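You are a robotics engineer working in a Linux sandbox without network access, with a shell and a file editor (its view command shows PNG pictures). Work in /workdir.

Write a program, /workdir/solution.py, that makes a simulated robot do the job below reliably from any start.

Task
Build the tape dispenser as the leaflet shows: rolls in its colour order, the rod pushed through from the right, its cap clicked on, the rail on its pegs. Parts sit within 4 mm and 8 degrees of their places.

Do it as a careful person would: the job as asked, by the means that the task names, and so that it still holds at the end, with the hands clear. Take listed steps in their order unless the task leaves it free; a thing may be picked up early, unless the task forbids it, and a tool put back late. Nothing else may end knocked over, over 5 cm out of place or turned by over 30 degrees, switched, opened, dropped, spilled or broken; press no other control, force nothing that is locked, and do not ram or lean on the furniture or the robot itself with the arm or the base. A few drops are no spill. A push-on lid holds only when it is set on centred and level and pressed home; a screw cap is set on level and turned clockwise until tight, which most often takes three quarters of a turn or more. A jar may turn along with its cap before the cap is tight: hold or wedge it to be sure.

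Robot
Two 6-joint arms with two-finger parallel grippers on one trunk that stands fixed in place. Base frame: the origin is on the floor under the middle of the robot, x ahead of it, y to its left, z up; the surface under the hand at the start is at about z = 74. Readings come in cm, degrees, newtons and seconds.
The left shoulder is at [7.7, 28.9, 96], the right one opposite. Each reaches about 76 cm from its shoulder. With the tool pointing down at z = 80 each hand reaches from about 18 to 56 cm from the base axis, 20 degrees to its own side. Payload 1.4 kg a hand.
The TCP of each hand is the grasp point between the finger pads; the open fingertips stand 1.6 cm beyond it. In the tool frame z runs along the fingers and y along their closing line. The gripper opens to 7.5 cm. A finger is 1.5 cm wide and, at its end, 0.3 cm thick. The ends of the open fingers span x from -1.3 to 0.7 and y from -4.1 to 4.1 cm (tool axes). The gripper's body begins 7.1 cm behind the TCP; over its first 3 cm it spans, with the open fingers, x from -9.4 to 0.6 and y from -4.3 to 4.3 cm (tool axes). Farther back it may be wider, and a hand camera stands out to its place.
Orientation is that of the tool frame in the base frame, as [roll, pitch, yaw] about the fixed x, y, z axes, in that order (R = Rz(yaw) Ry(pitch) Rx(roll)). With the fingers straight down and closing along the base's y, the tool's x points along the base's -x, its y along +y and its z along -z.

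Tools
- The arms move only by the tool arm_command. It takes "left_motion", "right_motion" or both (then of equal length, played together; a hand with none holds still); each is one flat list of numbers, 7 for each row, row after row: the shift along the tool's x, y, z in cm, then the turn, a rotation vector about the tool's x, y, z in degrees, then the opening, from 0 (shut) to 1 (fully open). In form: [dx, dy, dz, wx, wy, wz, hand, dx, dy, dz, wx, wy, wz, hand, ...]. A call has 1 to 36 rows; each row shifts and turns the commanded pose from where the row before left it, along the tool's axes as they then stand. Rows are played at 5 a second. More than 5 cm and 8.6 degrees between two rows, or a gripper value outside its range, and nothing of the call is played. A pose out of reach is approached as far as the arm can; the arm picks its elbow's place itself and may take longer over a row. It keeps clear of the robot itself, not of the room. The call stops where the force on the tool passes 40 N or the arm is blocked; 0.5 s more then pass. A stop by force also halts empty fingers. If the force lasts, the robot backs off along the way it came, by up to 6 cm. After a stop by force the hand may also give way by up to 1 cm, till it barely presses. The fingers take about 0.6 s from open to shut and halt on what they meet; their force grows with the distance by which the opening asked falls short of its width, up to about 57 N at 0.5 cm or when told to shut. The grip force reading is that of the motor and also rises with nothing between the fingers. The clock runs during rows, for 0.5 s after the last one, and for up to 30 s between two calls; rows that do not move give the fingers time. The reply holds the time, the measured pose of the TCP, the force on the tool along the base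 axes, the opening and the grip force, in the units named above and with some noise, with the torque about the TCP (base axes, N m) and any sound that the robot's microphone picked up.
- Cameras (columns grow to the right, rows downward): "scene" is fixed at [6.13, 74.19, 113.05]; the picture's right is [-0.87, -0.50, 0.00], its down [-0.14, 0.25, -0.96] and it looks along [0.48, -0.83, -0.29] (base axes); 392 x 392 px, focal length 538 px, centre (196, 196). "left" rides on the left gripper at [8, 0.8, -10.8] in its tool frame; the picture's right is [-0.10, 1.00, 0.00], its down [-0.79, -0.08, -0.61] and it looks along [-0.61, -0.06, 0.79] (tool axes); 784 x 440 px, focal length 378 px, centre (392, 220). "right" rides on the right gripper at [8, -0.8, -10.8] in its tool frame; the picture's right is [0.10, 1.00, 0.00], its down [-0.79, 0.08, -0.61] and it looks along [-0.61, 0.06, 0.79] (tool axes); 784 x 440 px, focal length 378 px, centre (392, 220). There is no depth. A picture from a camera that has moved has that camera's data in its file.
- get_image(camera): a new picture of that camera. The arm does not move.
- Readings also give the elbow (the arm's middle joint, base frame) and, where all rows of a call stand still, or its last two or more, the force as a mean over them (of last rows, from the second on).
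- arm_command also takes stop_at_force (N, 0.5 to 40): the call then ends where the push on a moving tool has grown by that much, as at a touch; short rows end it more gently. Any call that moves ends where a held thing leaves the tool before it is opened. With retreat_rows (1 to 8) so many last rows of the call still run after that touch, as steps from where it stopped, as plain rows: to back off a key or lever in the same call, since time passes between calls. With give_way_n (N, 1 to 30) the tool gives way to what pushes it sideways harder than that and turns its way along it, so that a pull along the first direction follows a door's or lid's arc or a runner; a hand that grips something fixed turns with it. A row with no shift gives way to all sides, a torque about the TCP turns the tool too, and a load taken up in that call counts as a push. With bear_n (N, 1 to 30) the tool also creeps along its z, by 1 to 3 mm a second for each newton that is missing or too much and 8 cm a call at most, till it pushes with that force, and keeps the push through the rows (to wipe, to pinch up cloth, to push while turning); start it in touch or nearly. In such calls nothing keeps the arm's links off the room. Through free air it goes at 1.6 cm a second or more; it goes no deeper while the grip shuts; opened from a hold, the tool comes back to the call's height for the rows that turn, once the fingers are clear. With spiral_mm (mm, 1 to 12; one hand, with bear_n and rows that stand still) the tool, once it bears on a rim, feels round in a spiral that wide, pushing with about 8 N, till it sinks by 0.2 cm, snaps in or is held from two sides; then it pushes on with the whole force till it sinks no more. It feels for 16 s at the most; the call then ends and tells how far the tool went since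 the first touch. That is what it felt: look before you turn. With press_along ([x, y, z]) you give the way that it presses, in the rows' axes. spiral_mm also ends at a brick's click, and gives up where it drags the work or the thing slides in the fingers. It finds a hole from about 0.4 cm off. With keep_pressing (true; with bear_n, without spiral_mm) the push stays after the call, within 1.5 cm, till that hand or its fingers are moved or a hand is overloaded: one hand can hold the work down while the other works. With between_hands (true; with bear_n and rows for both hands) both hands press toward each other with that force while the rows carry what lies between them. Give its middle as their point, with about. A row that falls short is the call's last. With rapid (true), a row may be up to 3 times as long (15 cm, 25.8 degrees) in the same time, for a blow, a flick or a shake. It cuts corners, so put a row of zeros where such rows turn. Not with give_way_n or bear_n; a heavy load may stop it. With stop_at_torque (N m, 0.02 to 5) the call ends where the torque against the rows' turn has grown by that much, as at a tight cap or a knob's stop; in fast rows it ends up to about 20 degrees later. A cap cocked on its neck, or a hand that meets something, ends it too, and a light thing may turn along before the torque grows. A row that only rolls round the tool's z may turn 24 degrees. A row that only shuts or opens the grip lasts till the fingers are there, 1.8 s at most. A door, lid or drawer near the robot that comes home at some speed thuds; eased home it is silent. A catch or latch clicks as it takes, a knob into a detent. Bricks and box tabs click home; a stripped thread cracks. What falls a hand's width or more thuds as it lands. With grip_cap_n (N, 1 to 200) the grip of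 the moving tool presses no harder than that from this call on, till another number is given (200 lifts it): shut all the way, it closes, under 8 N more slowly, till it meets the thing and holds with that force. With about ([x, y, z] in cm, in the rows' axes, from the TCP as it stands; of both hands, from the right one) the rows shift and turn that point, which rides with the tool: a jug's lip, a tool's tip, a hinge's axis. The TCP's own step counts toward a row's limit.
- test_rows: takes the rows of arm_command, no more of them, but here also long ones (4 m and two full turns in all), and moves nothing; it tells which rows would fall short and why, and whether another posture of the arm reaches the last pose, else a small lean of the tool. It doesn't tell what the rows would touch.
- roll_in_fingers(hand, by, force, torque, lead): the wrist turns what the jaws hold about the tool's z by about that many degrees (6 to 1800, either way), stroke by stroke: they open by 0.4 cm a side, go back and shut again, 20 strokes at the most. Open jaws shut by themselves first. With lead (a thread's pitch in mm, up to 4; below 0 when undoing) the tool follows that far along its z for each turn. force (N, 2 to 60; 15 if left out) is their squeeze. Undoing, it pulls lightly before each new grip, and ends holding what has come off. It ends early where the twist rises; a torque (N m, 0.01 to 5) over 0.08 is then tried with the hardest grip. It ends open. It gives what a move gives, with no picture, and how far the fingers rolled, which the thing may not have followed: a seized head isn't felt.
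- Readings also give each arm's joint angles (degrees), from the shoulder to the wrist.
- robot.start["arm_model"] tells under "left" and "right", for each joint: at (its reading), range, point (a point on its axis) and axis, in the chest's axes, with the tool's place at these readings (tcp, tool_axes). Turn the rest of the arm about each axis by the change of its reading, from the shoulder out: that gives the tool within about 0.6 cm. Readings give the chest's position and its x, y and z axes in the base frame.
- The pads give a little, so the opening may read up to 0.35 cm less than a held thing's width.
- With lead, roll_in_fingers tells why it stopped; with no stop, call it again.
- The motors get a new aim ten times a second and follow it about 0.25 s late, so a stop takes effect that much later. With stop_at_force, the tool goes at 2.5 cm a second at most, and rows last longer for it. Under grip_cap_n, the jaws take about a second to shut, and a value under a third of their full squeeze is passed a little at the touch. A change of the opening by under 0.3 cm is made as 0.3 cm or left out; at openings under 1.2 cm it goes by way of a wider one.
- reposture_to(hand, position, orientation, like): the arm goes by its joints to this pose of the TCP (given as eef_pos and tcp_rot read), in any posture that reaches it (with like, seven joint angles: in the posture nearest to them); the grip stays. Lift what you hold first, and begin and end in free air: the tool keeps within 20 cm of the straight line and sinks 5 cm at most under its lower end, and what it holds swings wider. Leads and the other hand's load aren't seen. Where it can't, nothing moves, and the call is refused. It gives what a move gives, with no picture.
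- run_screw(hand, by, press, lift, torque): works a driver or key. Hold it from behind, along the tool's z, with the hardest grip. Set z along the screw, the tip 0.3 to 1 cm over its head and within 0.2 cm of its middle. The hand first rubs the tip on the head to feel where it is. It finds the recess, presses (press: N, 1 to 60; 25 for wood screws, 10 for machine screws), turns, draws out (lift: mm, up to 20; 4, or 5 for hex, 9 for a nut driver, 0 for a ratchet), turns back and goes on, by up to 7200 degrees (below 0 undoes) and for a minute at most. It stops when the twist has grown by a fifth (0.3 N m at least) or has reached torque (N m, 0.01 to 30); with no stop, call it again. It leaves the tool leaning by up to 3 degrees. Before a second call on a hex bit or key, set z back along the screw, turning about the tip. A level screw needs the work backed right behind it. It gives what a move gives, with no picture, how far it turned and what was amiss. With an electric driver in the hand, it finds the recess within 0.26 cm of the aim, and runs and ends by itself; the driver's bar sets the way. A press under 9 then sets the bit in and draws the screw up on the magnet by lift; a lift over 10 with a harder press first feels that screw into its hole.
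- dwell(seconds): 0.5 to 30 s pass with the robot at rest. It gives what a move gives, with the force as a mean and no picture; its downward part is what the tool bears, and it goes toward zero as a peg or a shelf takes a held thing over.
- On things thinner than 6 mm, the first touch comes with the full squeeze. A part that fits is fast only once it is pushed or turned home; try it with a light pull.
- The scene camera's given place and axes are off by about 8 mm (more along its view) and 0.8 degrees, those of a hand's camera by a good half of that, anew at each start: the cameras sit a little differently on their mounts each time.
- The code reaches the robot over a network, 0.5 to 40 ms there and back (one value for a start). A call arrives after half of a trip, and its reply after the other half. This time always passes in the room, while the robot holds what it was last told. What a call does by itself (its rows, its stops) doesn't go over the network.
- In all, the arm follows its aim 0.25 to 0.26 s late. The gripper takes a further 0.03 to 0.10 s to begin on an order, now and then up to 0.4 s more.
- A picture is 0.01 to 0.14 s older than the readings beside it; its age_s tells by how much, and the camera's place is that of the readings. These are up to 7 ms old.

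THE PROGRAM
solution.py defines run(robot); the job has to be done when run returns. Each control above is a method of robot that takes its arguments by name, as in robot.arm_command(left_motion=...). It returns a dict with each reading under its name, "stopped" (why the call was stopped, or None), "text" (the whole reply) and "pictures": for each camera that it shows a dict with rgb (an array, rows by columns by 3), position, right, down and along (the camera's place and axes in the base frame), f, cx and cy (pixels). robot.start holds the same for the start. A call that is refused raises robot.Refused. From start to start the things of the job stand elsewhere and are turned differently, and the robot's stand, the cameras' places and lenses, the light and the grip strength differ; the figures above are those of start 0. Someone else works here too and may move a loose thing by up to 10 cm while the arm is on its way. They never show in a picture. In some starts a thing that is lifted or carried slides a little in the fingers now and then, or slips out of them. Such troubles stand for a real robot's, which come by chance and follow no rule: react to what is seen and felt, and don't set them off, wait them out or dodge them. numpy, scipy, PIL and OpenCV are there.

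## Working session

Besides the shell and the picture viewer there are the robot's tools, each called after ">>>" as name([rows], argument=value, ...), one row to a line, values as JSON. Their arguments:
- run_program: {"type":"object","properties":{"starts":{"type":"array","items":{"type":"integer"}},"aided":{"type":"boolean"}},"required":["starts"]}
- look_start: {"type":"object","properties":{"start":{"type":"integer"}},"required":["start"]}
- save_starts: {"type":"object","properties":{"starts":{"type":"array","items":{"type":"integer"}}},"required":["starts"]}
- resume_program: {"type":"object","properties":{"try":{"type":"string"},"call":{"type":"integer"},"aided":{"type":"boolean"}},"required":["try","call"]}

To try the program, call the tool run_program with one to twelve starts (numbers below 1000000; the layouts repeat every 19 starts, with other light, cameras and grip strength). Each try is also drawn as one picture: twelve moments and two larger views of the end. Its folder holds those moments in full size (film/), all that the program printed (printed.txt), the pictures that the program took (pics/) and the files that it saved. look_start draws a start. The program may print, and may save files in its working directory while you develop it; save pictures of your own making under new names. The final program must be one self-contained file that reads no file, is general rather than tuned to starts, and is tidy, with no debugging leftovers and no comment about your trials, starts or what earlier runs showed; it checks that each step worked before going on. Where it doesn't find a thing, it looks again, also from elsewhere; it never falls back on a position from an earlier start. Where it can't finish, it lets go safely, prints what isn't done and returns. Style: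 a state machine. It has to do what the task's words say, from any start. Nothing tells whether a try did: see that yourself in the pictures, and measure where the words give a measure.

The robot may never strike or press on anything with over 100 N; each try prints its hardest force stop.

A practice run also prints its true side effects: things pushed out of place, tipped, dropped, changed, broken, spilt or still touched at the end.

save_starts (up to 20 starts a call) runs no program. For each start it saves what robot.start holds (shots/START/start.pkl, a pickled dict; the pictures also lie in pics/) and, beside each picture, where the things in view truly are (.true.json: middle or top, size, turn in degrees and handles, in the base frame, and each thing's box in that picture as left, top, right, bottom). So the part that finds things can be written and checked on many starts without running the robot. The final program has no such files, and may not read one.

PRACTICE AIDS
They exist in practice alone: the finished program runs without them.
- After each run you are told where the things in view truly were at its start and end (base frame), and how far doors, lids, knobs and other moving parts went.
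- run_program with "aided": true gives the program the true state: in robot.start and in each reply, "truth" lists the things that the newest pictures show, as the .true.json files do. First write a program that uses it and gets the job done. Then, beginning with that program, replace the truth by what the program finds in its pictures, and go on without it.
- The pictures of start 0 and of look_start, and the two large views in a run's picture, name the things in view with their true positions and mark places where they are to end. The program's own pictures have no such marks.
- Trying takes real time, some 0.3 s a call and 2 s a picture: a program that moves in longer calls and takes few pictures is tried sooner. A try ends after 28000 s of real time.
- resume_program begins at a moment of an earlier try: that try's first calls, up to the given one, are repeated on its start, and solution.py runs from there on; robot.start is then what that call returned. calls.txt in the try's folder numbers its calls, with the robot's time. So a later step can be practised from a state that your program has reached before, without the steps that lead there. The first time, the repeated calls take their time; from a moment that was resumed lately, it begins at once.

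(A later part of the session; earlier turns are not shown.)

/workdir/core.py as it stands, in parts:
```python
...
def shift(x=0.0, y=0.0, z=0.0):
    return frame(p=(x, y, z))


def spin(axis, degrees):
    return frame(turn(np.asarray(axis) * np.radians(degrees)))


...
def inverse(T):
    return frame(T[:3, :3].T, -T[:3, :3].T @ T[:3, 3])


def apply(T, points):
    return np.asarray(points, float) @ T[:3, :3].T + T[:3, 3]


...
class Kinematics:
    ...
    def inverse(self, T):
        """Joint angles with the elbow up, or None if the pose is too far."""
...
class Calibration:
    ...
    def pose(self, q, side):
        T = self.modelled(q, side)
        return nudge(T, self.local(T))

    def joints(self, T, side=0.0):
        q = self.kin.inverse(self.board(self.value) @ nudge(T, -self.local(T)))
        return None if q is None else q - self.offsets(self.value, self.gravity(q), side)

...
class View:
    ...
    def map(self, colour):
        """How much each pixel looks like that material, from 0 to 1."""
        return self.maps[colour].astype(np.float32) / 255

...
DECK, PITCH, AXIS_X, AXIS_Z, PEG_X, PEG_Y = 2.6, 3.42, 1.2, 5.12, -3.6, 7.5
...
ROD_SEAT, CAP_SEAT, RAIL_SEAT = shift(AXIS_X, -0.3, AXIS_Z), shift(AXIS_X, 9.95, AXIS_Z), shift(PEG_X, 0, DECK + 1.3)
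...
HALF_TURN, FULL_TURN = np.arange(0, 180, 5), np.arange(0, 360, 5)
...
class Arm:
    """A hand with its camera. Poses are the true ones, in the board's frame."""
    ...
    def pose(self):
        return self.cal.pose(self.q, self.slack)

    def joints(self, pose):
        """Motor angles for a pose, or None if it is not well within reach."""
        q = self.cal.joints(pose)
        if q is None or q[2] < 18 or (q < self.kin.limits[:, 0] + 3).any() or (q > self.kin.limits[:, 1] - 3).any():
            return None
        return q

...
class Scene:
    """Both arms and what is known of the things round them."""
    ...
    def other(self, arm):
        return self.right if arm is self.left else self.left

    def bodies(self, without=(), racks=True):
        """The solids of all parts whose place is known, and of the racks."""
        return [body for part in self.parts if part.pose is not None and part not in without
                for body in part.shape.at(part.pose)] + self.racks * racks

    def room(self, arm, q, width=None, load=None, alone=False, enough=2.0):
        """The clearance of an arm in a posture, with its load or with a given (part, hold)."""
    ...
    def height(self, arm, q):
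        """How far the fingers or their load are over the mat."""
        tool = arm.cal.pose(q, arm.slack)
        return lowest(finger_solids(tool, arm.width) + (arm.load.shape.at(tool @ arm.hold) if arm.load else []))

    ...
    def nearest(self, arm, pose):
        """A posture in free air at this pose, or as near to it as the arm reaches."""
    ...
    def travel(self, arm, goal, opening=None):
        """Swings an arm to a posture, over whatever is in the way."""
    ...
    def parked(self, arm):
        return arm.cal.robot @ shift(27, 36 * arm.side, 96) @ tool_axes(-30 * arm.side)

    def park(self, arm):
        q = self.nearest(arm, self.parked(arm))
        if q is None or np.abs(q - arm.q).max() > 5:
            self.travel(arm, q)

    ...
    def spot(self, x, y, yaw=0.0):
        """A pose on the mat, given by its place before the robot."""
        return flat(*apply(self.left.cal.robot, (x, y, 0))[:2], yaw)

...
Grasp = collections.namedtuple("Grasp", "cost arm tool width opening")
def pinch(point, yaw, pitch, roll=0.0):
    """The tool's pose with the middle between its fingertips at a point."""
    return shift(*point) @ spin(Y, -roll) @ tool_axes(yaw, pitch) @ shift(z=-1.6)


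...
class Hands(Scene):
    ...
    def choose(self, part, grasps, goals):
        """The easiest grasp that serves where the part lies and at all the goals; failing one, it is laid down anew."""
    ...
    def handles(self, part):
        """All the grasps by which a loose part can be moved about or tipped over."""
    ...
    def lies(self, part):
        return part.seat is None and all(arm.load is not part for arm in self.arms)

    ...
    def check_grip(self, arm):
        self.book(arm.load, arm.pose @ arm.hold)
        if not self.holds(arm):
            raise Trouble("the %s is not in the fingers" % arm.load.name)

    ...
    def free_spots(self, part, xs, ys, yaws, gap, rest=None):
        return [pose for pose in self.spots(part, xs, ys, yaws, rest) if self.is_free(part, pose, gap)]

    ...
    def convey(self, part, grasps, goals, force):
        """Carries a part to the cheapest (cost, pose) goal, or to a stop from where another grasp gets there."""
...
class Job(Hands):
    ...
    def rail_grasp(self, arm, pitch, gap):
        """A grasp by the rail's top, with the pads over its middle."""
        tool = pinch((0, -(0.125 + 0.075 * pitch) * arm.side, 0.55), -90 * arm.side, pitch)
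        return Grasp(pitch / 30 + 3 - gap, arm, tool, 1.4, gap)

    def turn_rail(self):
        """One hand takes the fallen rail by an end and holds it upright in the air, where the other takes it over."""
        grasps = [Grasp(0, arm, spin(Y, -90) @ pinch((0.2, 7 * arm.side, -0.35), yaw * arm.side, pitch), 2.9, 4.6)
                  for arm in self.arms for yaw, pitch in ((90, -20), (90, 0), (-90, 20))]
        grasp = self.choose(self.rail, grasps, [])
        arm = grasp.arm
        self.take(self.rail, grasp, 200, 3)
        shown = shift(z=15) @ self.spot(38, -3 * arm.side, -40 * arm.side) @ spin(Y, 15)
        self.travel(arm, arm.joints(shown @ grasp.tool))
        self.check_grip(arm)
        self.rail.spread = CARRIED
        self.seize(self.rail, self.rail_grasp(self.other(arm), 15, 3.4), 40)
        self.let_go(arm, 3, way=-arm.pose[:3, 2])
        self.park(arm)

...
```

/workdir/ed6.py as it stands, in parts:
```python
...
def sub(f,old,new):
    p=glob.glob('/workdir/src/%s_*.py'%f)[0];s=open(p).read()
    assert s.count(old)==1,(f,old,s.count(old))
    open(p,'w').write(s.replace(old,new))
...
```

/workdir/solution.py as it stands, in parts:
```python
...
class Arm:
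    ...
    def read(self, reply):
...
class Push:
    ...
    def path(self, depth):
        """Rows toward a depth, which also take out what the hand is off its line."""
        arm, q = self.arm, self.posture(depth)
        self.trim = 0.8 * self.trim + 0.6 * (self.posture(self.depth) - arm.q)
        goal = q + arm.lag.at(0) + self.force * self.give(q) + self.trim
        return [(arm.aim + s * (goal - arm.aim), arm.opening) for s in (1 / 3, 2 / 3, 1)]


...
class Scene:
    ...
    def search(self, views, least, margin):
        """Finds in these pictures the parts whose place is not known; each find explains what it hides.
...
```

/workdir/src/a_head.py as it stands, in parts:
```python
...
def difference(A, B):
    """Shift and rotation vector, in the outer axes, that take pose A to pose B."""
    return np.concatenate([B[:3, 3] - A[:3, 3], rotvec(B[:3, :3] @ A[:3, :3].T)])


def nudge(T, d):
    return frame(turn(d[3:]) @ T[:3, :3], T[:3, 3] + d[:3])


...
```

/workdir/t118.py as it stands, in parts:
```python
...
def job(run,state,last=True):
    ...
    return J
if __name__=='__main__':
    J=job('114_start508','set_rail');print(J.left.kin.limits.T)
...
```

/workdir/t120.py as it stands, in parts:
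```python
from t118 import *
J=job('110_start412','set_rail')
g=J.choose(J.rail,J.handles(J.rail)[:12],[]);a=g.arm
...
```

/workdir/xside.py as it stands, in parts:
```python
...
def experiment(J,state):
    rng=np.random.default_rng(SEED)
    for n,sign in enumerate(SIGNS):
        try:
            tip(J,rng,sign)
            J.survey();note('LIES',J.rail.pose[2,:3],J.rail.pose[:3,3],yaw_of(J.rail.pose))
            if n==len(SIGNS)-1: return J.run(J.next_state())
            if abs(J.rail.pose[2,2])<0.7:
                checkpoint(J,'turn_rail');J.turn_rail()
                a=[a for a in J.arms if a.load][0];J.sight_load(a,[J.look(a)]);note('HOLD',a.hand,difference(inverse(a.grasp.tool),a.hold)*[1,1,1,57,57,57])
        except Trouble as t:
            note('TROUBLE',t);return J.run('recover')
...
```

```bash
cd /workdir && python3 - <<'E'
import glob,re,os,collections
C=collections.Counter();n=0
for d in sorted(glob.glob('runs/*_start*')):
    b=os.path.basename(d);r=int(b[:3])
    if r<56 or r>116 or not os.path.exists(d+'/printed.txt'): continue
    t=open(d+'/printed.txt').read()
    if 'def experiment' in open(d+'/solution.py').read(): continue
    n+=1
    L=[l for l in t.splitlines() if 'left the tool' in l or 'not in the fingers' in l]
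    if L: print(b,[ (l.split(':')[0]+('/'+re.search(r'the (.*) is not in',l).group(1) if 'not in the f' in l else '')) for l in L][:5],'BUILT' if 'is built' in t else 'FAIL')
print(n)
E
```

```text
061_start59 ['place_base/base', 'set_roll'] FAIL
064_start82 ['place_base/base', 'place_base/base'] BUILT
064_start84 ['set_divider'] BUILT
077_start281 ['place_base/base'] BUILT
078_start103 ['set_roll', 'set_rail'] BUILT
082_start115 ['set_roll'] FAIL
082_start120 ['set_rail'] BUILT
086_start131 ['set_rail'] BUILT
097_start169 ['place_base/base'] BUILT
099_start184 ['set_divider'] BUILT
110_start552 ['place_base/base', 'set_divider'] BUILT
115_start604 ['place_base/base', 'set_roll/yellow roll'] FAIL
116_start611 ['place_base/base', 'set_divider'] FAIL
116_start612 ['place_base/base', 'set_rail'] FAIL
116_start614 ['set_roll'] BUILT
220
```

View /workdir/runs/121_start412/film.png

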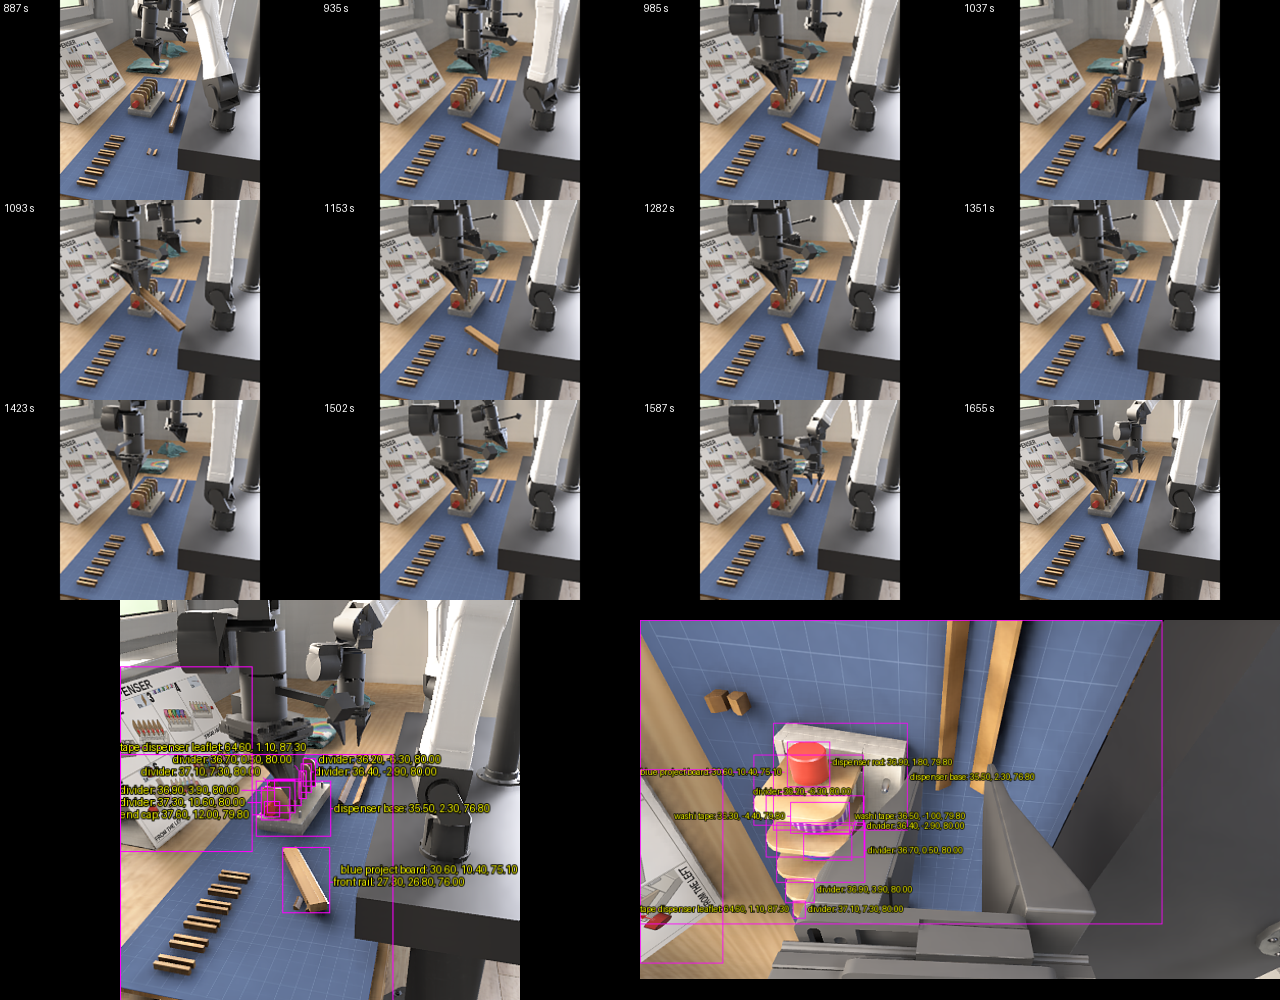

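```bash
cd /workdir && cat > t121.py <<'E'
from t118 import *
import multiprocessing as mp
def swing(arm,*goals,opening=None,speed=16):
    arm.q=goals[-1]
    if opening is not None: arm.width=opening
Arm.swing=swing
def grasps_of(J):
    return [Grasp(0, arm, spin(Y, -90) @ pinch((0.2, 7 * arm.side, -0.35), yaw * arm.side, pitch), 2.9, 4.6)
            for arm in J.arms for yaw, pitch in ((90, -20), (90, 0), (-90, 20))]
def one(k):
    rng=np.random.default_rng(k)
    J=job(['110_start412','110_start277','110_start417','110_start538','110_start467'][k%5],'set_rail')
    spots=J.free_spots(J.rail,range(24,46,2),range(-25,32,3),range(0,360,15),1.0,J.rail.lies[1])
    J.rail.pose=spots[rng.integers(len(spots))]
    for a in J.arms: J.park(a)
    moves=[]
    def carry(part,grasp,poses,goal,force): part.pose=goal;moves.append(grasp.arm.hand[0])
    J.carry=carry
    where=apply(inverse(J.left.cal.robot),J.rail.pose[:3,3])[:2].round().tolist()
    step='choose'
    try:
        g=J.choose(J.rail,grasps_of(J),[]);arm=g.arm
        step='lift';arm.q=arm.joints(shift(z=3)@J.rail.pose@g.tool);arm.load,arm.hold,arm.grasp,arm.width=J.rail,inverse(g.tool),g,2.9
        if LIFT:
            q=arm.joints(shift(z=LIFT)@J.rail.pose@g.tool)
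        shown = shift(z=15) @ J.spot(38, -3 * arm.side, -40 * arm.side) @ spin(Y, 15)
        step='show';J.travel(arm,arm.joints(shown@g.tool));J.rail.pose=shown
        o=J.other(arm);t=J.rail_grasp(o,15,3.4)
        step='seize';J.travel(o,o.joints(shift(z=3)@shown@t.tool),3.4)
        o.q=o.joints(shown@t.tool);o.load,o.hold,o.width=J.rail,inverse(t.tool),1.4;arm.load=None;arm.width=4.6
        step='park';arm.q=arm.joints(shift(*-3*arm.pose[:3,2])@arm.pose);J.park(arm)
        step='set';J.travel(o,o.joints(J.base.pose@shift(-1.5,0,2.9)@RAIL_SEAT@t.tool))
        step='ok'
    except Trouble as e: step+=' '+str(e)
    except Exception as e: step+=' EXC '+repr(e)
    return k,where,''.join(moves),step,(g.arm.hand,[i for i,h in enumerate(grasps_of(J)) if np.allclose(h.tool,g.tool)]) if not step.startswith('choose') else None
LIFT=0
if __name__=='__main__':
    R=mp.Pool(4).map(one,range(40))
    for r in R:
        if r[3]!='ok': print(r)
    print(collections.Counter(r[3] for r in R),collections.Counter(r[2] for r in R),collections.Counter(str(r[4]) for r in R))
E
nproc; time timeout 550 python3 t121.py
```

```text
2
(2, [42.0, -10.0], 'r', 'show the left arm has no clear way', ('left', [0]))
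(7, [44.0, -10.0], '', 'show the right arm has no clear way', ('right', [4]))
(8, [34.0, 17.0], 'l', 'show the left arm has no clear way', ('left', [1]))
(14, [26.0, 23.0], '', 'show the left arm has no clear way', ('left', [0]))
(27, [24.0, -19.0], '', 'choose there is no way to carry the rail', None)
(29, [44.0, 5.0], 'l', 'show the left arm has no clear way', ('left', [1]))
(33, [38.0, -25.0], '', 'show the right arm has no clear way', ('right', [4]))
(34, [24.0, 20.0], '', 'choose there is no way to carry the rail', None)
(38, [26.0, 8.0], '', 'show the left arm has no clear way', ('left', [1]))
Counter({'ok': 31, 'show the left arm has no clear way': 5, 'show the right arm has no clear way': 2, 'choose there is no way to carry the rail': 2}) Counter({'': 26, 'l': 10, 'r': 4}) Counter({"('left', [0])": 8, "('right', [5])": 7, "('left', [1])": 7, "('left', [2])": 7, "('right', [3])": 6, "('right', [4])": 3, 'None': 2})
real	3m58.456s
user	7m33.882s
sys	0m0.134s
```

```bash
cd /workdir && cat > t122.py <<'E'
from t121 import *
import t121
orig=Scene.travel
def travel(self,arm,goal,opening=None):
    try: return orig(self,arm,goal,opening)
    except Trouble:
        if arm.load:
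            here,there=arm.pose,arm.cal.pose(goal,arm.slack)
            print(arm.hand,'from',arm.q.round(),'to',goal.round(),'room',round(self.room(arm,arm.q),1),round(self.room(arm,goal),1),'h',round(self.height(arm,goal),1))
            for h in(10.5,18):
                up,over=(self.nearest(arm,shift(z=max(h-self.height(arm,q),0))@T) for q,T in((arm.q,here),(goal,there)))
                if up is None or over is None: print('  none',up,over);continue
                for a,b in((arm.q,up),(up,over)):
                    print('  ',h,[(round(float(self.room(arm,a+s*(b-a),enough=3)),1),round(float(self.height(arm,a+s*(b-a))))) for s in np.linspace(0,1,9)])
        raise
Scene.travel=travel
for r in mp.Pool(2).map(one,[7,14,33,38,8]): print(r)
E
timeout 500 python3 t122.py
```

```text
right from [ 38.  59.  57.  62.  93. -35.] to [ 28.  22. 152. -71.  80.  89.] room 2.0 2.0 h 13.0
   10.5 [(3.0, 3), (3.0, 4), (3.0, 5), (3.0, 6), (3.0, 7), (3.0, 8), (3.0, 9), (3.0, 10), (3.0, 10)]
   10.5 [(3.0, 10), (3.0, 5), (0.5, 0), (-2.9, -3), (-4.4, -4), (-3.4, -3), (-1.2, 0), (-0.4, 6), (3.0, 13)]
   18 [(3.0, 3), (3.0, 5), (3.0, 7), (3.0, 9), (3.0, 10), (3.0, 12), (3.0, 14), (3.0, 16), (3.0, 18)]
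   18 [(3.0, 18), (3.0, 13), (3.0, 8), (-0.4, 5), (-1.4, 3), (-0.6, 4), (-0.5, 7), (3.0, 12), (3.0, 18)]
left from [ 59.  37.  99.  42.  87. -31.] to [ 26.  25. 147. -69.  74.  86.] room 2.0 2.0 h 13.0
   10.5 [(3.0, 3), (3.0, 4), (3.0, 5), (3.0, 6), (3.0, 7), (3.0, 8), (3.0, 9), (3.0, 10), (3.0, 10)]
   10.5 [(3.0, 10), (3.0, 5), (0.5, 1), (-2.6, -3), (-3.7, -4), (-2.5, -3), (-2.6, 1), (-0.3, 7), (2.9, 13)]
   18 [(3.0, 3), (3.0, 5), (3.0, 7), (3.0, 8), (3.0, 10), (3.0, 12), (3.0, 14), (3.0, 16), (3.0, 18)]
   18 [(3.0, 18), (3.0, 13), (3.0, 8), (3.0, 5), (1.8, 3), (1.1, 4), (1.9, 7), (3.0, 12), (3.0, 18)]
left from [11. 44. 95. 61. 87. 12.] to [ 18.  31. 135. -59.  49.  84.] room 2.0 2.0 h 13.0
   10.5 [(2.3, 3), (2.6, 4), (2.7, 5), (2.7, 6), (2.7, 7), (2.7, 8), (2.7, 9), (2.6, 10), (2.5, 10)]
   10.5 [(2.5, 10), (3.0, 4), (-1.6, 0), (-3.1, -2), (-2.2, -2), (-2.6, 0), (-0.6, 4), (0.8, 8), (3.0, 13)]
  none None [ 17.78  20.31 133.75 -46.48  48.98  84.36]
right from [ 28.  28. 113.  40.  92. -76.] to [ 25.  26. 145. -63.  77.  88.] room 2.0 2.0 h 13.0
   10.5 [(2.9, 3), (3.0, 4), (3.0, 5), (3.0, 6), (3.0, 7), (3.0, 8), (3.0, 9), (3.0, 10), (3.0, 10)]
   10.5 [(3.0, 10), (3.0, 6), (1.3, 1), (-2.7, -3), (-5.1, -5), (-4.8, -5), (-2.6, -1), (-0.8, 5), (3.0, 13)]
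   18 [(2.9, 3), (3.0, 5), (3.0, 7), (3.0, 8), (3.0, 10), (3.0, 12), (3.0, 14), (3.0, 16), (3.0, 18)]
   18 [(3.0, 18), (3.0, 13), (3.0, 8), (2.8, 4), (0.5, 1), (-1.5, 1), (0.2, 4), (3.0, 10), (3.0, 18)]
left from [ 47.  13. 136.  29.  87. -73.] to [ 26.  25. 147. -69.  74.  86.] room 1.2 2.0 h 13.0
   10.5 [(1.2, 3), (1.3, 4), (1.3, 5), (1.3, 6), (1.4, 7), (1.3, 8), (1.4, 9), (2.3, 10), (3.0, 10)]
   10.5 [(3.0, 10), (3.0, 6), (1.5, 2), (-2.3, -2), (-4.5, -4), (-4.2, -4), (-1.4, -1), (-0.5, 5), (2.9, 13)]
   18 [(1.2, 3), (1.5, 5), (1.7, 6), (1.9, 8), (2.9, 10), (3.0, 12), (3.0, 14), (3.0, 16), (3.0, 18)]
   18 [(3.0, 18), (3.0, 13), (3.0, 8), (3.0, 4), (1.7, 2), (1.6, 2), (1.7, 5), (3.0, 11), (3.0, 18)]
(7, [44.0, -10.0], '', 'show the right arm has no clear way', ('right', [4]))
(14, [26.0, 23.0], '', 'show the left arm has no clear way', ('left', [0]))
(33, [38.0, -25.0], '', 'show the right arm has no clear way', ('right', [4]))
(38, [26.0, 8.0], '', 'show the left arm has no clear way', ('left', [1]))
(8, [34.0, 17.0], 'l', 'show the left arm has no clear way', ('left', [1]))
```

```bash
cd /workdir && cp -r src src_bak16 && python3 - <<'E'
from ed6 import sub
sub('h_scene','''                halfway = shift(z=7) @ arm.cal.pose((up + over) / 2, arm.slack)
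                detours += [[up, self.nearest(arm, pose), over] for pose in (halfway, self.parked(arm))]
''','''                a, halfway, b = (arm.cal.pose(q, arm.slack) for q in (up, (up + over) / 2, over))
                stops = shift(z=7) @ halfway, self.parked(arm), shift(z=3) @ nudge(a, difference(a, b) / 2)
                detours += [[up, self.nearest(arm, pose), over] for pose in stops]
''')
sub('h_scene','''            others = self.bodies([self.base] * int(pose[2, 3] > DECK + 1.2), racks=False)
''','''            others = self.bodies([self.base] * int(pose[2, 3] > DECK + 1.2), racks=part is self.rail)
''')
sub('i_hands','''            self.convey(part, self.handles(part), list(spots), 15)
''','''            self.convey(part, self.handles(part), list(spots), 40 if part is self.rail else 15)
''')
E
cat ed6.py | head -20; cat build.py; grep -n "def nudge" -A8 src/a_head.py; grep -n "def difference" -A6 src/a_head.py; python3 build.py xdev.py; timeout 500 python3 t122.py | grep "^("
```

```text
import glob
def sub(f,old,new):
    p=glob.glob('/workdir/src/%s_*.py'%f)[0];s=open(p).read()
    assert s.count(old)==1,(f,old,s.count(old))
    open(p,'w').write(s.replace(old,new))
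if __name__=='__main__':
    sub('e','''    borders = [(rectangle(4.8, 10.0, DECK - 0.02), Z), ([(-1.75, -8.7, DECK), (-1.75, 8.7, DECK)], Z),
               ([(-4.8, 10, 0.02), (-4.8, -10, 0.02)], -X)]
    borders += [([(AXIS_X - 0.8 * side, y + 0.35 * side, DECK), (AXIS_X + 0.8 * side, y + 0.35 * side, DECK)], Z)
                for y in SLOTS for side in (1, -1)]
''','''    rim, foot = DECK + 0.07, 0.18
    tops = ([(-1.75, -8.7), (-1.75, 8.7)], [(-1.75, 10), (-4.8, 10), (-4.8, -10), (-1.75, -10)],
            [(4.15, -10), (4.8, -10), (4.8, 10), (4.15, 10)])
    borders = [([(x, y, rim) for x, y in path], Z) for path in tops] + [([(-4.8, 10, foot), (-4.8, -10, foot)], -X)]
    for side in (1, -1):
        end = [(4.8, 10, rim), (4.8, 10, foot), (-4.8, 10, foot), (-4.8, 10, rim)]
        borders += [(np.array(end) * [side, side, 1], side * Y),
                    ([(AXIS_X + x * side, 10 * side, DECK - 0.02) for x in (2.9, -2.9)], Z)]
        borders += [([(AXIS_X + x * side, y + 0.35 * side, DECK) for x in (-0.8, 0.8)], Z) for y in SLOTS]
''')
"""build.py [extra.py ...] [RUN:CALL]   development build;   build.py final   the tidy one"""
import glob,sys,pickle,base64,re
parts=sorted(glob.glob('/workdir/src/[a-y]_*.py'))
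def source(): return ''.join(open(p).read() for p in parts)
if __name__=='__main__':
    s=source()
    open('/workdir/core.py','w').write(s)
    if 'final' in sys.argv:
        s=''.join(l for l in s.splitlines(True) if not l.rstrip().endswith('#dev'))
        open('/workdir/solution.py','w').write(re.sub(r'\n{4,}','\n\n\n',s).rstrip()+'\n');sys.exit()
    extra=''.join('\n\n'+open(f).read() for f in sys.argv[1:] if f.endswith('.py'))
    for a in sys.argv[1:]:
        if ':' in a:
            run,n=a.split(':');C=pickle.load(open(glob.glob('/workdir/runs/%s*'%run)[0]+'/ck.pkl','rb'))
            c=[c for c in C if c['n']==int(n)][-1];print(c['state'],c['time'])
            extra+='\nCKPT=%r\n'%base64.b64encode(pickle.dumps(c))
    open('/workdir/solution.py','w').write(s.rstrip()+'\n'+extra)
80:def nudge(T, d):
81-    return frame(turn(d[3:]) @ T[:3, :3], T[:3, 3] + d[:3])
82-
83-
84-def apart(A, B):
85-    """Distance in cm and angle in degrees between two poses."""
86-    d = difference(A, B)
87-    return np.linalg.norm(d[:3]), np.degrees(np.linalg.norm(d[3:]))
88-
75:def difference(A, B):
76-    """Shift and rotation vector, in the outer axes, that take pose A to pose B."""
77-    return np.concatenate([B[:3, 3] - A[:3, 3], rotvec(B[:3, :3] @ A[:3, :3].T)])
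78-
79-
80-def nudge(T, d):
81-    return frame(turn(d[3:]) @ T[:3, :3], T[:3, 3] + d[:3])
(7, [44.0, -10.0], '', 'show the right arm has no clear way', ('right', [4]))
(14, [26.0, 23.0], '', 'show the left arm has no clear way', ('left', [0]))
(33, [38.0, -25.0], '', 'show the right arm has no clear way', ('right', [4]))
(38, [26.0, 8.0], '', 'show the left arm has no clear way', ('left', [1]))
(8, [34.0, 17.0], 'l', 'show the left arm has no clear way', ('left', [1]))Traceback (most recent call last):
  File "<stdin>", line 2, in <module>
  File "/workdir/ed6.py", line 3, in sub
    p=glob.glob('/workdir/src/%s_*.py'%f)[0];s=open(p).read()
      ~~~~~~~~~~~~~~~~~~~~~~~~~~~~~~~~~~~^^^
IndexError: list index out of range
```

```bash
cd /workdir && python3 - <<'E'
from ed6 import sub
sub('h','''                halfway = shift(z=7) @ arm.cal.pose((up + over) / 2, arm.slack)
                detours += [[up, self.nearest(arm, pose), over] for pose in (halfway, self.parked(arm))]
''','''                a, halfway, b = (arm.cal.pose(q, arm.slack) for q in (up, (up + over) / 2, over))
                stops = shift(z=7) @ halfway, self.parked(arm), shift(z=3) @ nudge(a, difference(a, b) / 2)
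                detours += [[up, self.nearest(arm, pose), over] for pose in stops]
''')
sub('h','''            others = self.bodies([self.base] * int(pose[2, 3] > DECK + 1.2), racks=False)
''','''            others = self.bodies([self.base] * int(pose[2, 3] > DECK + 1.2), racks=part is self.rail)
''')
sub('i','''            self.convey(part, self.handles(part), list(spots), 15)
''','''            self.convey(part, self.handles(part), list(spots), 40 if part is self.rail else 15)
''')
sub('e','''              (shift(z=DECK + 1.9), HALF_TURN, (0.4, 0.7, 0.5, 3, 2, 2))]''','''              (shift(z=DECK + 1.9), HALF_TURN, (0.4, 0.7, 0.5, 3, 2, 2)),
              (shift(z=1.3) @ spin(Y, 90), FULL_TURN, (0.4, 0.7, 0.5, 3, 3, 3))]''')
E
python3 build.py xdev.py; timeout 500 python3 t122.py | cut -c1-200; cat src/g_find.py | head -60
```

```text
left from [ 47.  13. 136.  29.  87. -73.] to [ 26.  25. 147. -69.  74.  86.] room 1.2 2.0 h 13.0
   10.5 [(1.2, 3), (1.3, 4), (1.3, 5), (1.3, 6), (1.4, 7), (1.3, 8), (1.4, 9), (2.3, 10), (3.0, 10)]
   10.5 [(3.0, 10), (3.0, 6), (1.5, 2), (-2.3, -2), (-4.5, -4), (-4.2, -4), (-1.4, -1), (-0.5, 5), (2.9, 13)]
   18 [(1.2, 3), (1.5, 5), (1.7, 6), (1.9, 8), (2.9, 10), (3.0, 12), (3.0, 14), (3.0, 16), (3.0, 18)]
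   18 [(3.0, 18), (3.0, 13), (3.0, 8), (3.0, 4), (1.7, 2), (1.6, 2), (1.7, 5), (3.0, 11), (3.0, 18)]
left from [11. 44. 95. 61. 87. 12.] to [ 18.  31. 135. -59.  49.  84.] room 2.0 2.0 h 13.0
   10.5 [(2.3, 3), (2.6, 4), (2.7, 5), (2.7, 6), (2.7, 7), (2.7, 8), (2.7, 9), (2.6, 10), (2.5, 10)]
   10.5 [(2.5, 10), (3.0, 4), (-1.6, 0), (-3.1, -2), (-2.2, -2), (-2.6, 0), (-0.6, 4), (0.8, 8), (3.0, 13)]
  none None [ 17.78  20.31 133.75 -46.48  48.98  84.36]
right from [ 28.  28. 113.  40.  92. -76.] to [ 25.  26. 145. -63.  77.  88.] room 2.0 2.0 h 13.0
   10.5 [(2.9, 3), (3.0, 4), (3.0, 5), (3.0, 6), (3.0, 7), (3.0, 8), (3.0, 9), (3.0, 10), (3.0, 10)]
   10.5 [(3.0, 10), (3.0, 6), (1.3, 1), (-2.7, -3), (-5.1, -5), (-4.8, -5), (-2.6, -1), (-0.8, 5), (3.0, 13)]
   18 [(2.9, 3), (3.0, 5), (3.0, 7), (3.0, 8), (3.0, 10), (3.0, 12), (3.0, 14), (3.0, 16), (3.0, 18)]
   18 [(3.0, 18), (3.0, 13), (3.0, 8), (2.8, 4), (0.5, 1), (-1.5, 1), (0.2, 4), (3.0, 10), (3.0, 18)]
(7, [44.0, -10.0], '', 'ok', ('right', [4]))
(14, [26.0, 23.0], '', 'show the left arm has no clear way', ('left', [0]))
(33, [38.0, -25.0], '', 'show the right arm has no clear way', ('right', [4]))
(38, [26.0, 8.0], '', 'ok', ('left', [1]))
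(8, [34.0, 17.0], 'l', 'show the left arm has no clear way', ('left', [1]))
# ---------------------------------------------------------------- finding things

CELL = 0.5
PRINTED_HUES = {"pink": 67, "yellow": 329, "green": 266, "blue": 183, "purple": 106}


def occupancy(views, points, colour):
    """For each point: it has that colour in the pictures that see it, and none shows the mat behind it."""
    total, count, empty = np.zeros((3, len(points)), np.float32)
    for view in views:
        uv, eye = view.project(points), view.pose[:3, 3]
        seen = sample(view.clear(), uv) * ((points - eye) @ view.pose[:3, 2] > 3)
        behind = eye + (points - eye) * eye[2] / np.maximum(eye[2] - points[:, 2:], 0.1)
        like_table = (colour == "wood") & (np.abs(behind[:, :2]) > BOARD).any(1)
        total += seen * view.likeness(colour, uv) * (1 - 0.4 * like_table)
        empty = np.maximum(empty, seen * view.likeness("mat", uv))
        count += seen
    return total / np.maximum(count, 1) * (1 - empty)


def template(shape, rest):
    """Weighted probes (point, colour, weight) inside and round a shape that lies in a resting pose."""
    probes = []
    for solid, colour in zip(shape.solids, shape.colours):
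        points = apply(rest, solid.points)
        low, high = points.min(0), points.max(0)
        counts = np.clip((high - low) / 0.7, 1, np.clip((high - low) / 1.5, 2, 7)).astype(int)
        xs, ys, zs = (np.linspace(a, b, 2 * count + 1)[1::2] for a, b, count in zip(low, high, counts))
        inside = box(xs, ys, zs)
        inside[:, :2] += (inside[:, :2] - (low + high)[:2] / 2) * 0.1
        zs = zs[len(zs) // 2:]
        around = np.vstack([box((low[0] - 1, high[0] + 1), ys, zs), box(xs, (low[1] - 1, high[1] + 1), zs)])
        probes += [(p, colour, 1 / len(inside)) for p in inside] + [(p, colour, -0.8 / len(around)) for p in around]
    return probes


def candidates(views, shape, rest, yaws, count, taken, margin):
    """The likeliest poses of a shape that rests on the board or within a margin round it, best first."""
    xs, ys = (np.arange(-half + CELL, half, CELL) for half in BOARD + margin)
    plane, layers, pad = box(xs, ys, (0,)), {}, 30
    plane[:, 2] = ground(plane)
    probes = template(shape, rest)
    for point, colour, _ in probes:
        key = colour, round(point[2] / CELL)
        if key not in layers:
            layers[key] = np.pad(occupancy(views, plane + key[1] * CELL * Z, colour).reshape(len(xs), len(ys)), pad)
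    scores = np.zeros((len(yaws), len(xs), len(ys)), np.float32)
    for score, yaw in zip(scores, yaws):
        cells = np.rint(apply(spin(Z, yaw), [p for p, _, _ in probes]) / CELL).astype(int)
        for (i, j, k), (_, colour, weight) in zip(cells + [pad, pad, 0], probes):
            score += weight / len(shape.colours) * layers[colour, k][i:i + len(xs), j:j + len(ys)]
    best, found = scores.max(0), []
    for points in (apply(pose, solid.points) for solid, pose in taken):
        if points[:, 2].max() > rest[2, 3] + 0.2:
            footprint = np.rint((points[:, 1::-1] - (ys[0], xs[0])) / CELL).astype(np.int32)
            cv2.fillConvexPoly(best, cv2.convexHull(footprint), 0)
    while len(found) < count and best.max() > 0.15:
        i, j = np.unravel_index(best.argmax(), best.shape)
        found.append(frame(p=plane[i * len(ys) + j]) @ spin(Z, yaws[scores[:, i, j].argmax()]) @ rest)
        best[max(i - 3, 0):i + 4, max(j - 3, 0):j + 4] = 0
```

```bash
cd /workdir && python3 - <<'E'
from ed6 import sub
sub('h','''                a, halfway, b = (arm.cal.pose(q, arm.slack) for q in (up, (up + over) / 2, over))
                stops = shift(z=7) @ halfway, self.parked(arm), shift(z=3) @ nudge(a, difference(a, b) / 2)
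                detours += [[up, self.nearest(arm, pose), over] for pose in stops]
''','''                halfway = shift(z=7) @ arm.cal.pose((up + over) / 2, arm.slack)
                stops = [self.nearest(arm, pose) for pose in (halfway, self.parked(arm))]
                stops += [np.r_[up[:5], over[5]], np.r_[over[:5], up[5]]]   # the hand rolls first, or last
                detours += [[up, stop, over] for stop in stops]
''')
E
python3 build.py xdev.py; sed -i 's/\[7,14,33,38,8\]/[7,14,33,38,8,2,29]/' t122.py; timeout 500 python3 t122.py | cut -c1-200
```

```text
left from [ 59.  37.  99.  42.  87. -31.] to [ 26.  25. 147. -69.  74.  86.] room 2.0 2.0 h 13.0
   10.5 [(3.0, 3), (3.0, 4), (3.0, 5), (3.0, 6), (3.0, 7), (3.0, 8), (3.0, 9), (3.0, 10), (3.0, 10)]
   10.5 [(3.0, 10), (3.0, 5), (0.5, 1), (-2.6, -3), (-3.7, -4), (-2.5, -3), (-2.6, 1), (-0.3, 7), (2.9, 13)]
   18 [(3.0, 3), (3.0, 5), (3.0, 7), (3.0, 8), (3.0, 10), (3.0, 12), (3.0, 14), (3.0, 16), (3.0, 18)]
   18 [(3.0, 18), (3.0, 13), (3.0, 8), (3.0, 5), (1.8, 3), (1.1, 4), (1.9, 7), (3.0, 12), (3.0, 18)]
left from [ 72.  68.  45.  65. 108. -94.] to [ 19.  30. 137. -59.  48.  83.] room 2.0 2.0 h 13.0
   10.5 [(2.3, 3), (2.7, 4), (2.9, 5), (3.0, 6), (3.0, 7), (3.0, 8), (3.0, 9), (3.0, 10), (3.0, 10)]
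   10.5 [(3.0, 10), (3.0, 4), (-2.9, -3), (-8.4, -8), (-10.7, -11), (-9.4, -9), (-4.2, -4), (1.2, 4), (3.0, 13)]
   18 [(2.3, 3), (2.5, 5), (2.6, 7), (3.0, 9), (3.0, 11), (3.0, 12), (3.0, 14), (3.0, 16), (3.0, 18)]
   18 [(3.0, 18), (3.0, 12), (3.0, 5), (-1.0, -1), (-3.6, -4), (-2.7, -3), (-0.5, 2), (2.0, 10), (3.0, 18)]
left from [11. 44. 95. 61. 87. 12.] to [ 18.  31. 135. -59.  49.  84.] room 2.0 2.0 h 13.0
   10.5 [(2.3, 3), (2.6, 4), (2.7, 5), (2.7, 6), (2.7, 7), (2.7, 8), (2.7, 9), (2.6, 10), (2.5, 10)]
   10.5 [(2.5, 10), (3.0, 4), (-1.6, 0), (-3.1, -2), (-2.2, -2), (-2.6, 0), (-0.6, 4), (0.8, 8), (3.0, 13)]
  none None [ 17.78  20.31 133.75 -46.48  48.98  84.36]
left from [ 47.  13. 136.  29.  87. -73.] to [ 26.  25. 147. -69.  74.  86.] room 1.2 2.0 h 13.0
   10.5 [(1.2, 3), (1.3, 4), (1.3, 5), (1.3, 6), (1.4, 7), (1.3, 8), (1.4, 9), (2.3, 10), (3.0, 10)]
   10.5 [(3.0, 10), (3.0, 6), (1.5, 2), (-2.3, -2), (-4.5, -4), (-4.2, -4), (-1.4, -1), (-0.5, 5), (2.9, 13)]
   18 [(1.2, 3), (1.5, 5), (1.7, 6), (1.9, 8), (2.9, 10), (3.0, 12), (3.0, 14), (3.0, 16), (3.0, 18)]
   18 [(3.0, 18), (3.0, 13), (3.0, 8), (3.0, 4), (1.7, 2), (1.6, 2), (1.7, 5), (3.0, 11), (3.0, 18)]
(7, [44.0, -10.0], '', 'ok', ('right', [4]))
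(14, [26.0, 23.0], '', 'show the left arm has no clear way', ('left', [0]))
(33, [38.0, -25.0], '', 'ok', ('right', [4]))
(38, [26.0, 8.0], '', 'show the left arm has no clear way', ('left', [1]))
(8, [34.0, 17.0], 'l', 'show the left arm has no clear way', ('left', [1]))
(2, [42.0, -10.0], 'r', 'show the left arm has no clear way', ('left', [0]))
(29, [44.0, 5.0], 'l', 'ok', ('left', [1]))
```

```bash
cd /workdir && python3 - <<'E'
from ed6 import sub
sub('h','''                stops = [self.nearest(arm, pose) for pose in (halfway, self.parked(arm))]
                stops += [np.r_[up[:5], over[5]], np.r_[over[:5], up[5]]]   # the hand rolls first, or last
                detours += [[up, stop, over] for stop in stops]
''','''                detours += [[up, self.nearest(arm, pose), over] for pose in (halfway, self.parked(arm))]
''')
sub('j','''        shown = shift(z=15) @ self.spot(38, -3 * arm.side, -40 * arm.side) @ spin(Y, 15)
        self.travel(arm, arm.joints(shown @ grasp.tool))
        self.check_grip(arm)
''','''        shown = shift(z=15) @ self.spot(38, -3 * arm.side, -40 * arm.side)
        for roll in (90, 52, 15):
            self.travel(arm, arm.joints(shown @ spin(Y, roll) @ grasp.tool))
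            self.check_grip(arm)
''')
s=open('t121.py').read()
s=s.replace("""        step='show';J.travel(arm,arm.joints(shown@g.tool));J.rail.pose=shown""","""        for r in(75,37,0): step='show%d'%r;J.travel(arm,arm.joints(shown@spin(Y,r)@g.tool))
        J.rail.pose=shown""").replace("Pool(4)","Pool(2)")
open('t121.py','w').write(s)
E
python3 build.py xdev.py; time timeout 570 python3 t121.py | cut -c1-400
```

```text
(0, [36.0, 20.0], 'l', 'show75 a pose is out of reach', ('left', [0]))
(1, [38.0, -22.0], '', 'show75 a pose is out of reach', ('right', [3]))
(4, [42.0, -10.0], '', 'show75 a pose is out of reach', ('right', [5]))
(13, [38.0, -22.0], '', 'show75 a pose is out of reach', ('right', [5]))
(16, [38.0, -10.0], 'r', 'show75 a pose is out of reach', ('right', [3]))
(18, [38.0, -22.0], '', 'show75 a pose is out of reach', ('right', [5]))
(19, [40.0, -13.0], 'r', 'show75 a pose is out of reach', ('right', [3]))
(21, [34.0, -22.0], '', 'show75 a pose is out of reach', ('right', [3]))
(24, [36.0, -19.0], '', 'show75 a pose is out of reach', ('right', [3]))
(25, [28.0, 23.0], 'l', 'show75 a pose is out of reach', ('left', [0]))
(27, [24.0, -19.0], '', 'choose there is no way to carry the rail', None)
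(30, [24.0, 17.0], '', 'show75 a pose is out of reach', ('left', [0]))
(34, [24.0, 20.0], '', 'choose there is no way to carry the rail', None)
Counter({'ok': 27, 'show75 a pose is out of reach': 11, 'choose there is no way to carry the rail': 2}) Counter({'': 26, 'l': 10, 'r': 4}) Counter({"('left', [0])": 8, "('right', [5])": 7, "('left', [1])": 7, "('left', [2])": 7, "('right', [3])": 6, "('right', [4])": 3, 'None': 2})
real	3m50.941s
user	6m50.048s
sys	0m0.108s
```

```bash
cd /workdir && python3 - <<'E'
from ed6 import sub
sub('j','''        for roll in (90, 52, 15):
            self.travel(arm, arm.joints(shown @ spin(Y, roll) @ grasp.tool))
            self.check_grip(arm)
''','''        for roll in (90, 65, 40, 15):   # in one swing the free end would dip to the mat
            posture = arm.joints(shown @ spin(Y, roll) @ grasp.tool)
            if posture is not None or roll == 15:
                self.travel(arm, posture)
        self.check_grip(arm)
''')
s=open('t121.py').read()
s=s.replace("""        for r in(75,37,0): step='show%d'%r;J.travel(arm,arm.joints(shown@spin(Y,r)@g.tool))""","""        for r in(75,50,25,0):
            step='show%d'%r;q=arm.joints(shown@spin(Y,r)@g.tool)
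            if q is not None or r==0: J.travel(arm,q)""").replace("range(40)","[0,1,4,13,16,18,19,21,24,25,30,2,7,8,14,29,33,38]")
open('t121.py','w').write(s)
E
python3 build.py xdev.py; time timeout 570 python3 t121.py | cut -c1-400
```

```text
Counter({'ok': 18}) Counter({'': 11, 'l': 4, 'r': 3}) Counter({"('left', [0])": 5, "('right', [3])": 5, "('right', [5])": 3, "('left', [1])": 3, "('right', [4])": 2})
real	1m45.539s
user	3m9.140s
sys	0m0.153s
```

```bash
cd /workdir && sed -i 's/    rng=np.random.default_rng(SEED)/    rng=np.random.default_rng(SEED);J.inspected=J.built_in()/; s/^SEED,SIGNS=.*/SEED,SIGNS=1,(1,-1,-1,1)/' xside.py && python3 build.py xdev.py xside.py 110_start412:510
```

```text
set_rail 892.1
```

>>> resume_program(try="110_start412", call=510)

```text
start 412: the program ran to its end; ended at 1796 s after 313 calls; force stops 0; side effects: none; picture: runs/122_start412/film.png
truly, at the start (base frame, cm): dispenser base middle [34.2, 10.3, 76.8], turned 125.0 degrees; divider middle [38.5, 48.8, 78.5], turned -90.0 degrees; divider middle [38.6, 44.8, 78.5], turned -90.0 degrees; divider middle [38.6, 40.8, 78.5], turned -90.0 degrees; divider middle [38.6, 36.8, 78.5], turned -90.0 degrees; divider middle [38.6, 32.8, 78.5], turned -90.0 degrees; divider middle [38.6, 28.8, 78.5], turned -90.0 degrees; washi tape middle [25.1, -16.9, 77.2], turned 179.0 degrees; washi tape middle [25.1, -28.1, 77.2], turned 179.0 degrees; washi tape middle [25.1, -5.7, 77.2], turned 179.0 degrees; washi tape middle [25.1, -22.5, 77.2], turned 179.0 degrees; washi tape middle [25.1, -11.3, 77.2], turned 179.0 degrees; dispenser rod middle [43.1, -16.4, 76.2], turned -92.0 degrees; front rail middle [22.1, 11.8, 76.3], turned -90.0 degrees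; end cap middle [25.6, 32.8, 76.2], turned -90.0 degrees; blue project board middle [30.6, 10.3, 75.1], turned -90.0 degrees
truly, at the end (base frame, cm): dispenser base middle [35.5, 2.3, 76.8], turned -94.0 degrees; divider middle [37.3, 10.6, 80.0], turned 86.0 degrees; divider middle [37.1, 7.3, 80.0], turned 86.0 degrees; divider middle [36.9, 3.9, 80.0], turned 86.0 degrees; divider middle [36.7, 0.5, 80.0], turned 86.0 degrees; divider middle [36.4, -2.9, 80.0], turned -94.0 degrees; divider middle [36.2, -6.3, 80.0], turned -94.0 degrees; washi tape middle [36.5, -1.0, 79.8], turned -4.0 degrees; washi tape middle [36.3, -4.4, 79.8], turned -4.0 degrees; dispenser rod middle [36.9, 1.8, 79.8], turned -4.0 degrees; front rail middle [24.4, 14.7, 75.5], turned -135.0 degrees; end cap middle [37.6, 12.0, 79.8], turned 176.0 degrees; blue project board middle [30.6, 10.4, 75.1], turned -90.0 degrees; folded teal t-shirt middle [49.6, -48.2, 77.1], turned -89.0 degrees; folded teal t-shirt middle [49.9, -47.8, 75.0], turned -91.0 degrees; tape dispenser leaflet middle [64.6, 1.1, 87.3], turned -94.0 degrees
turn_rail: the fingers did not get round the rail
turn_rail: the left arm was stopped on its way: stopped in row 31 (left hand): the arm was blocked (arm near the robot's body); the commanded pose is now the measured one
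turn_rail: the left arm was stopped on its way: stopped in row 31 (left hand): the arm was blocked (arm near the robot's body); the commanded pose is now the measured one
turn_rail: the fingers did not get round the rail
turn_rail: the left arm was stopped on its way: stopped in row 31 (left hand): the arm was blocked (arm near the robot's body); the commanded pose is now the measured one
turn_rail: the fingers did not get round the rail
turn_rail: the fingers did not get round the rail
Not done: the rail is not built in.
```

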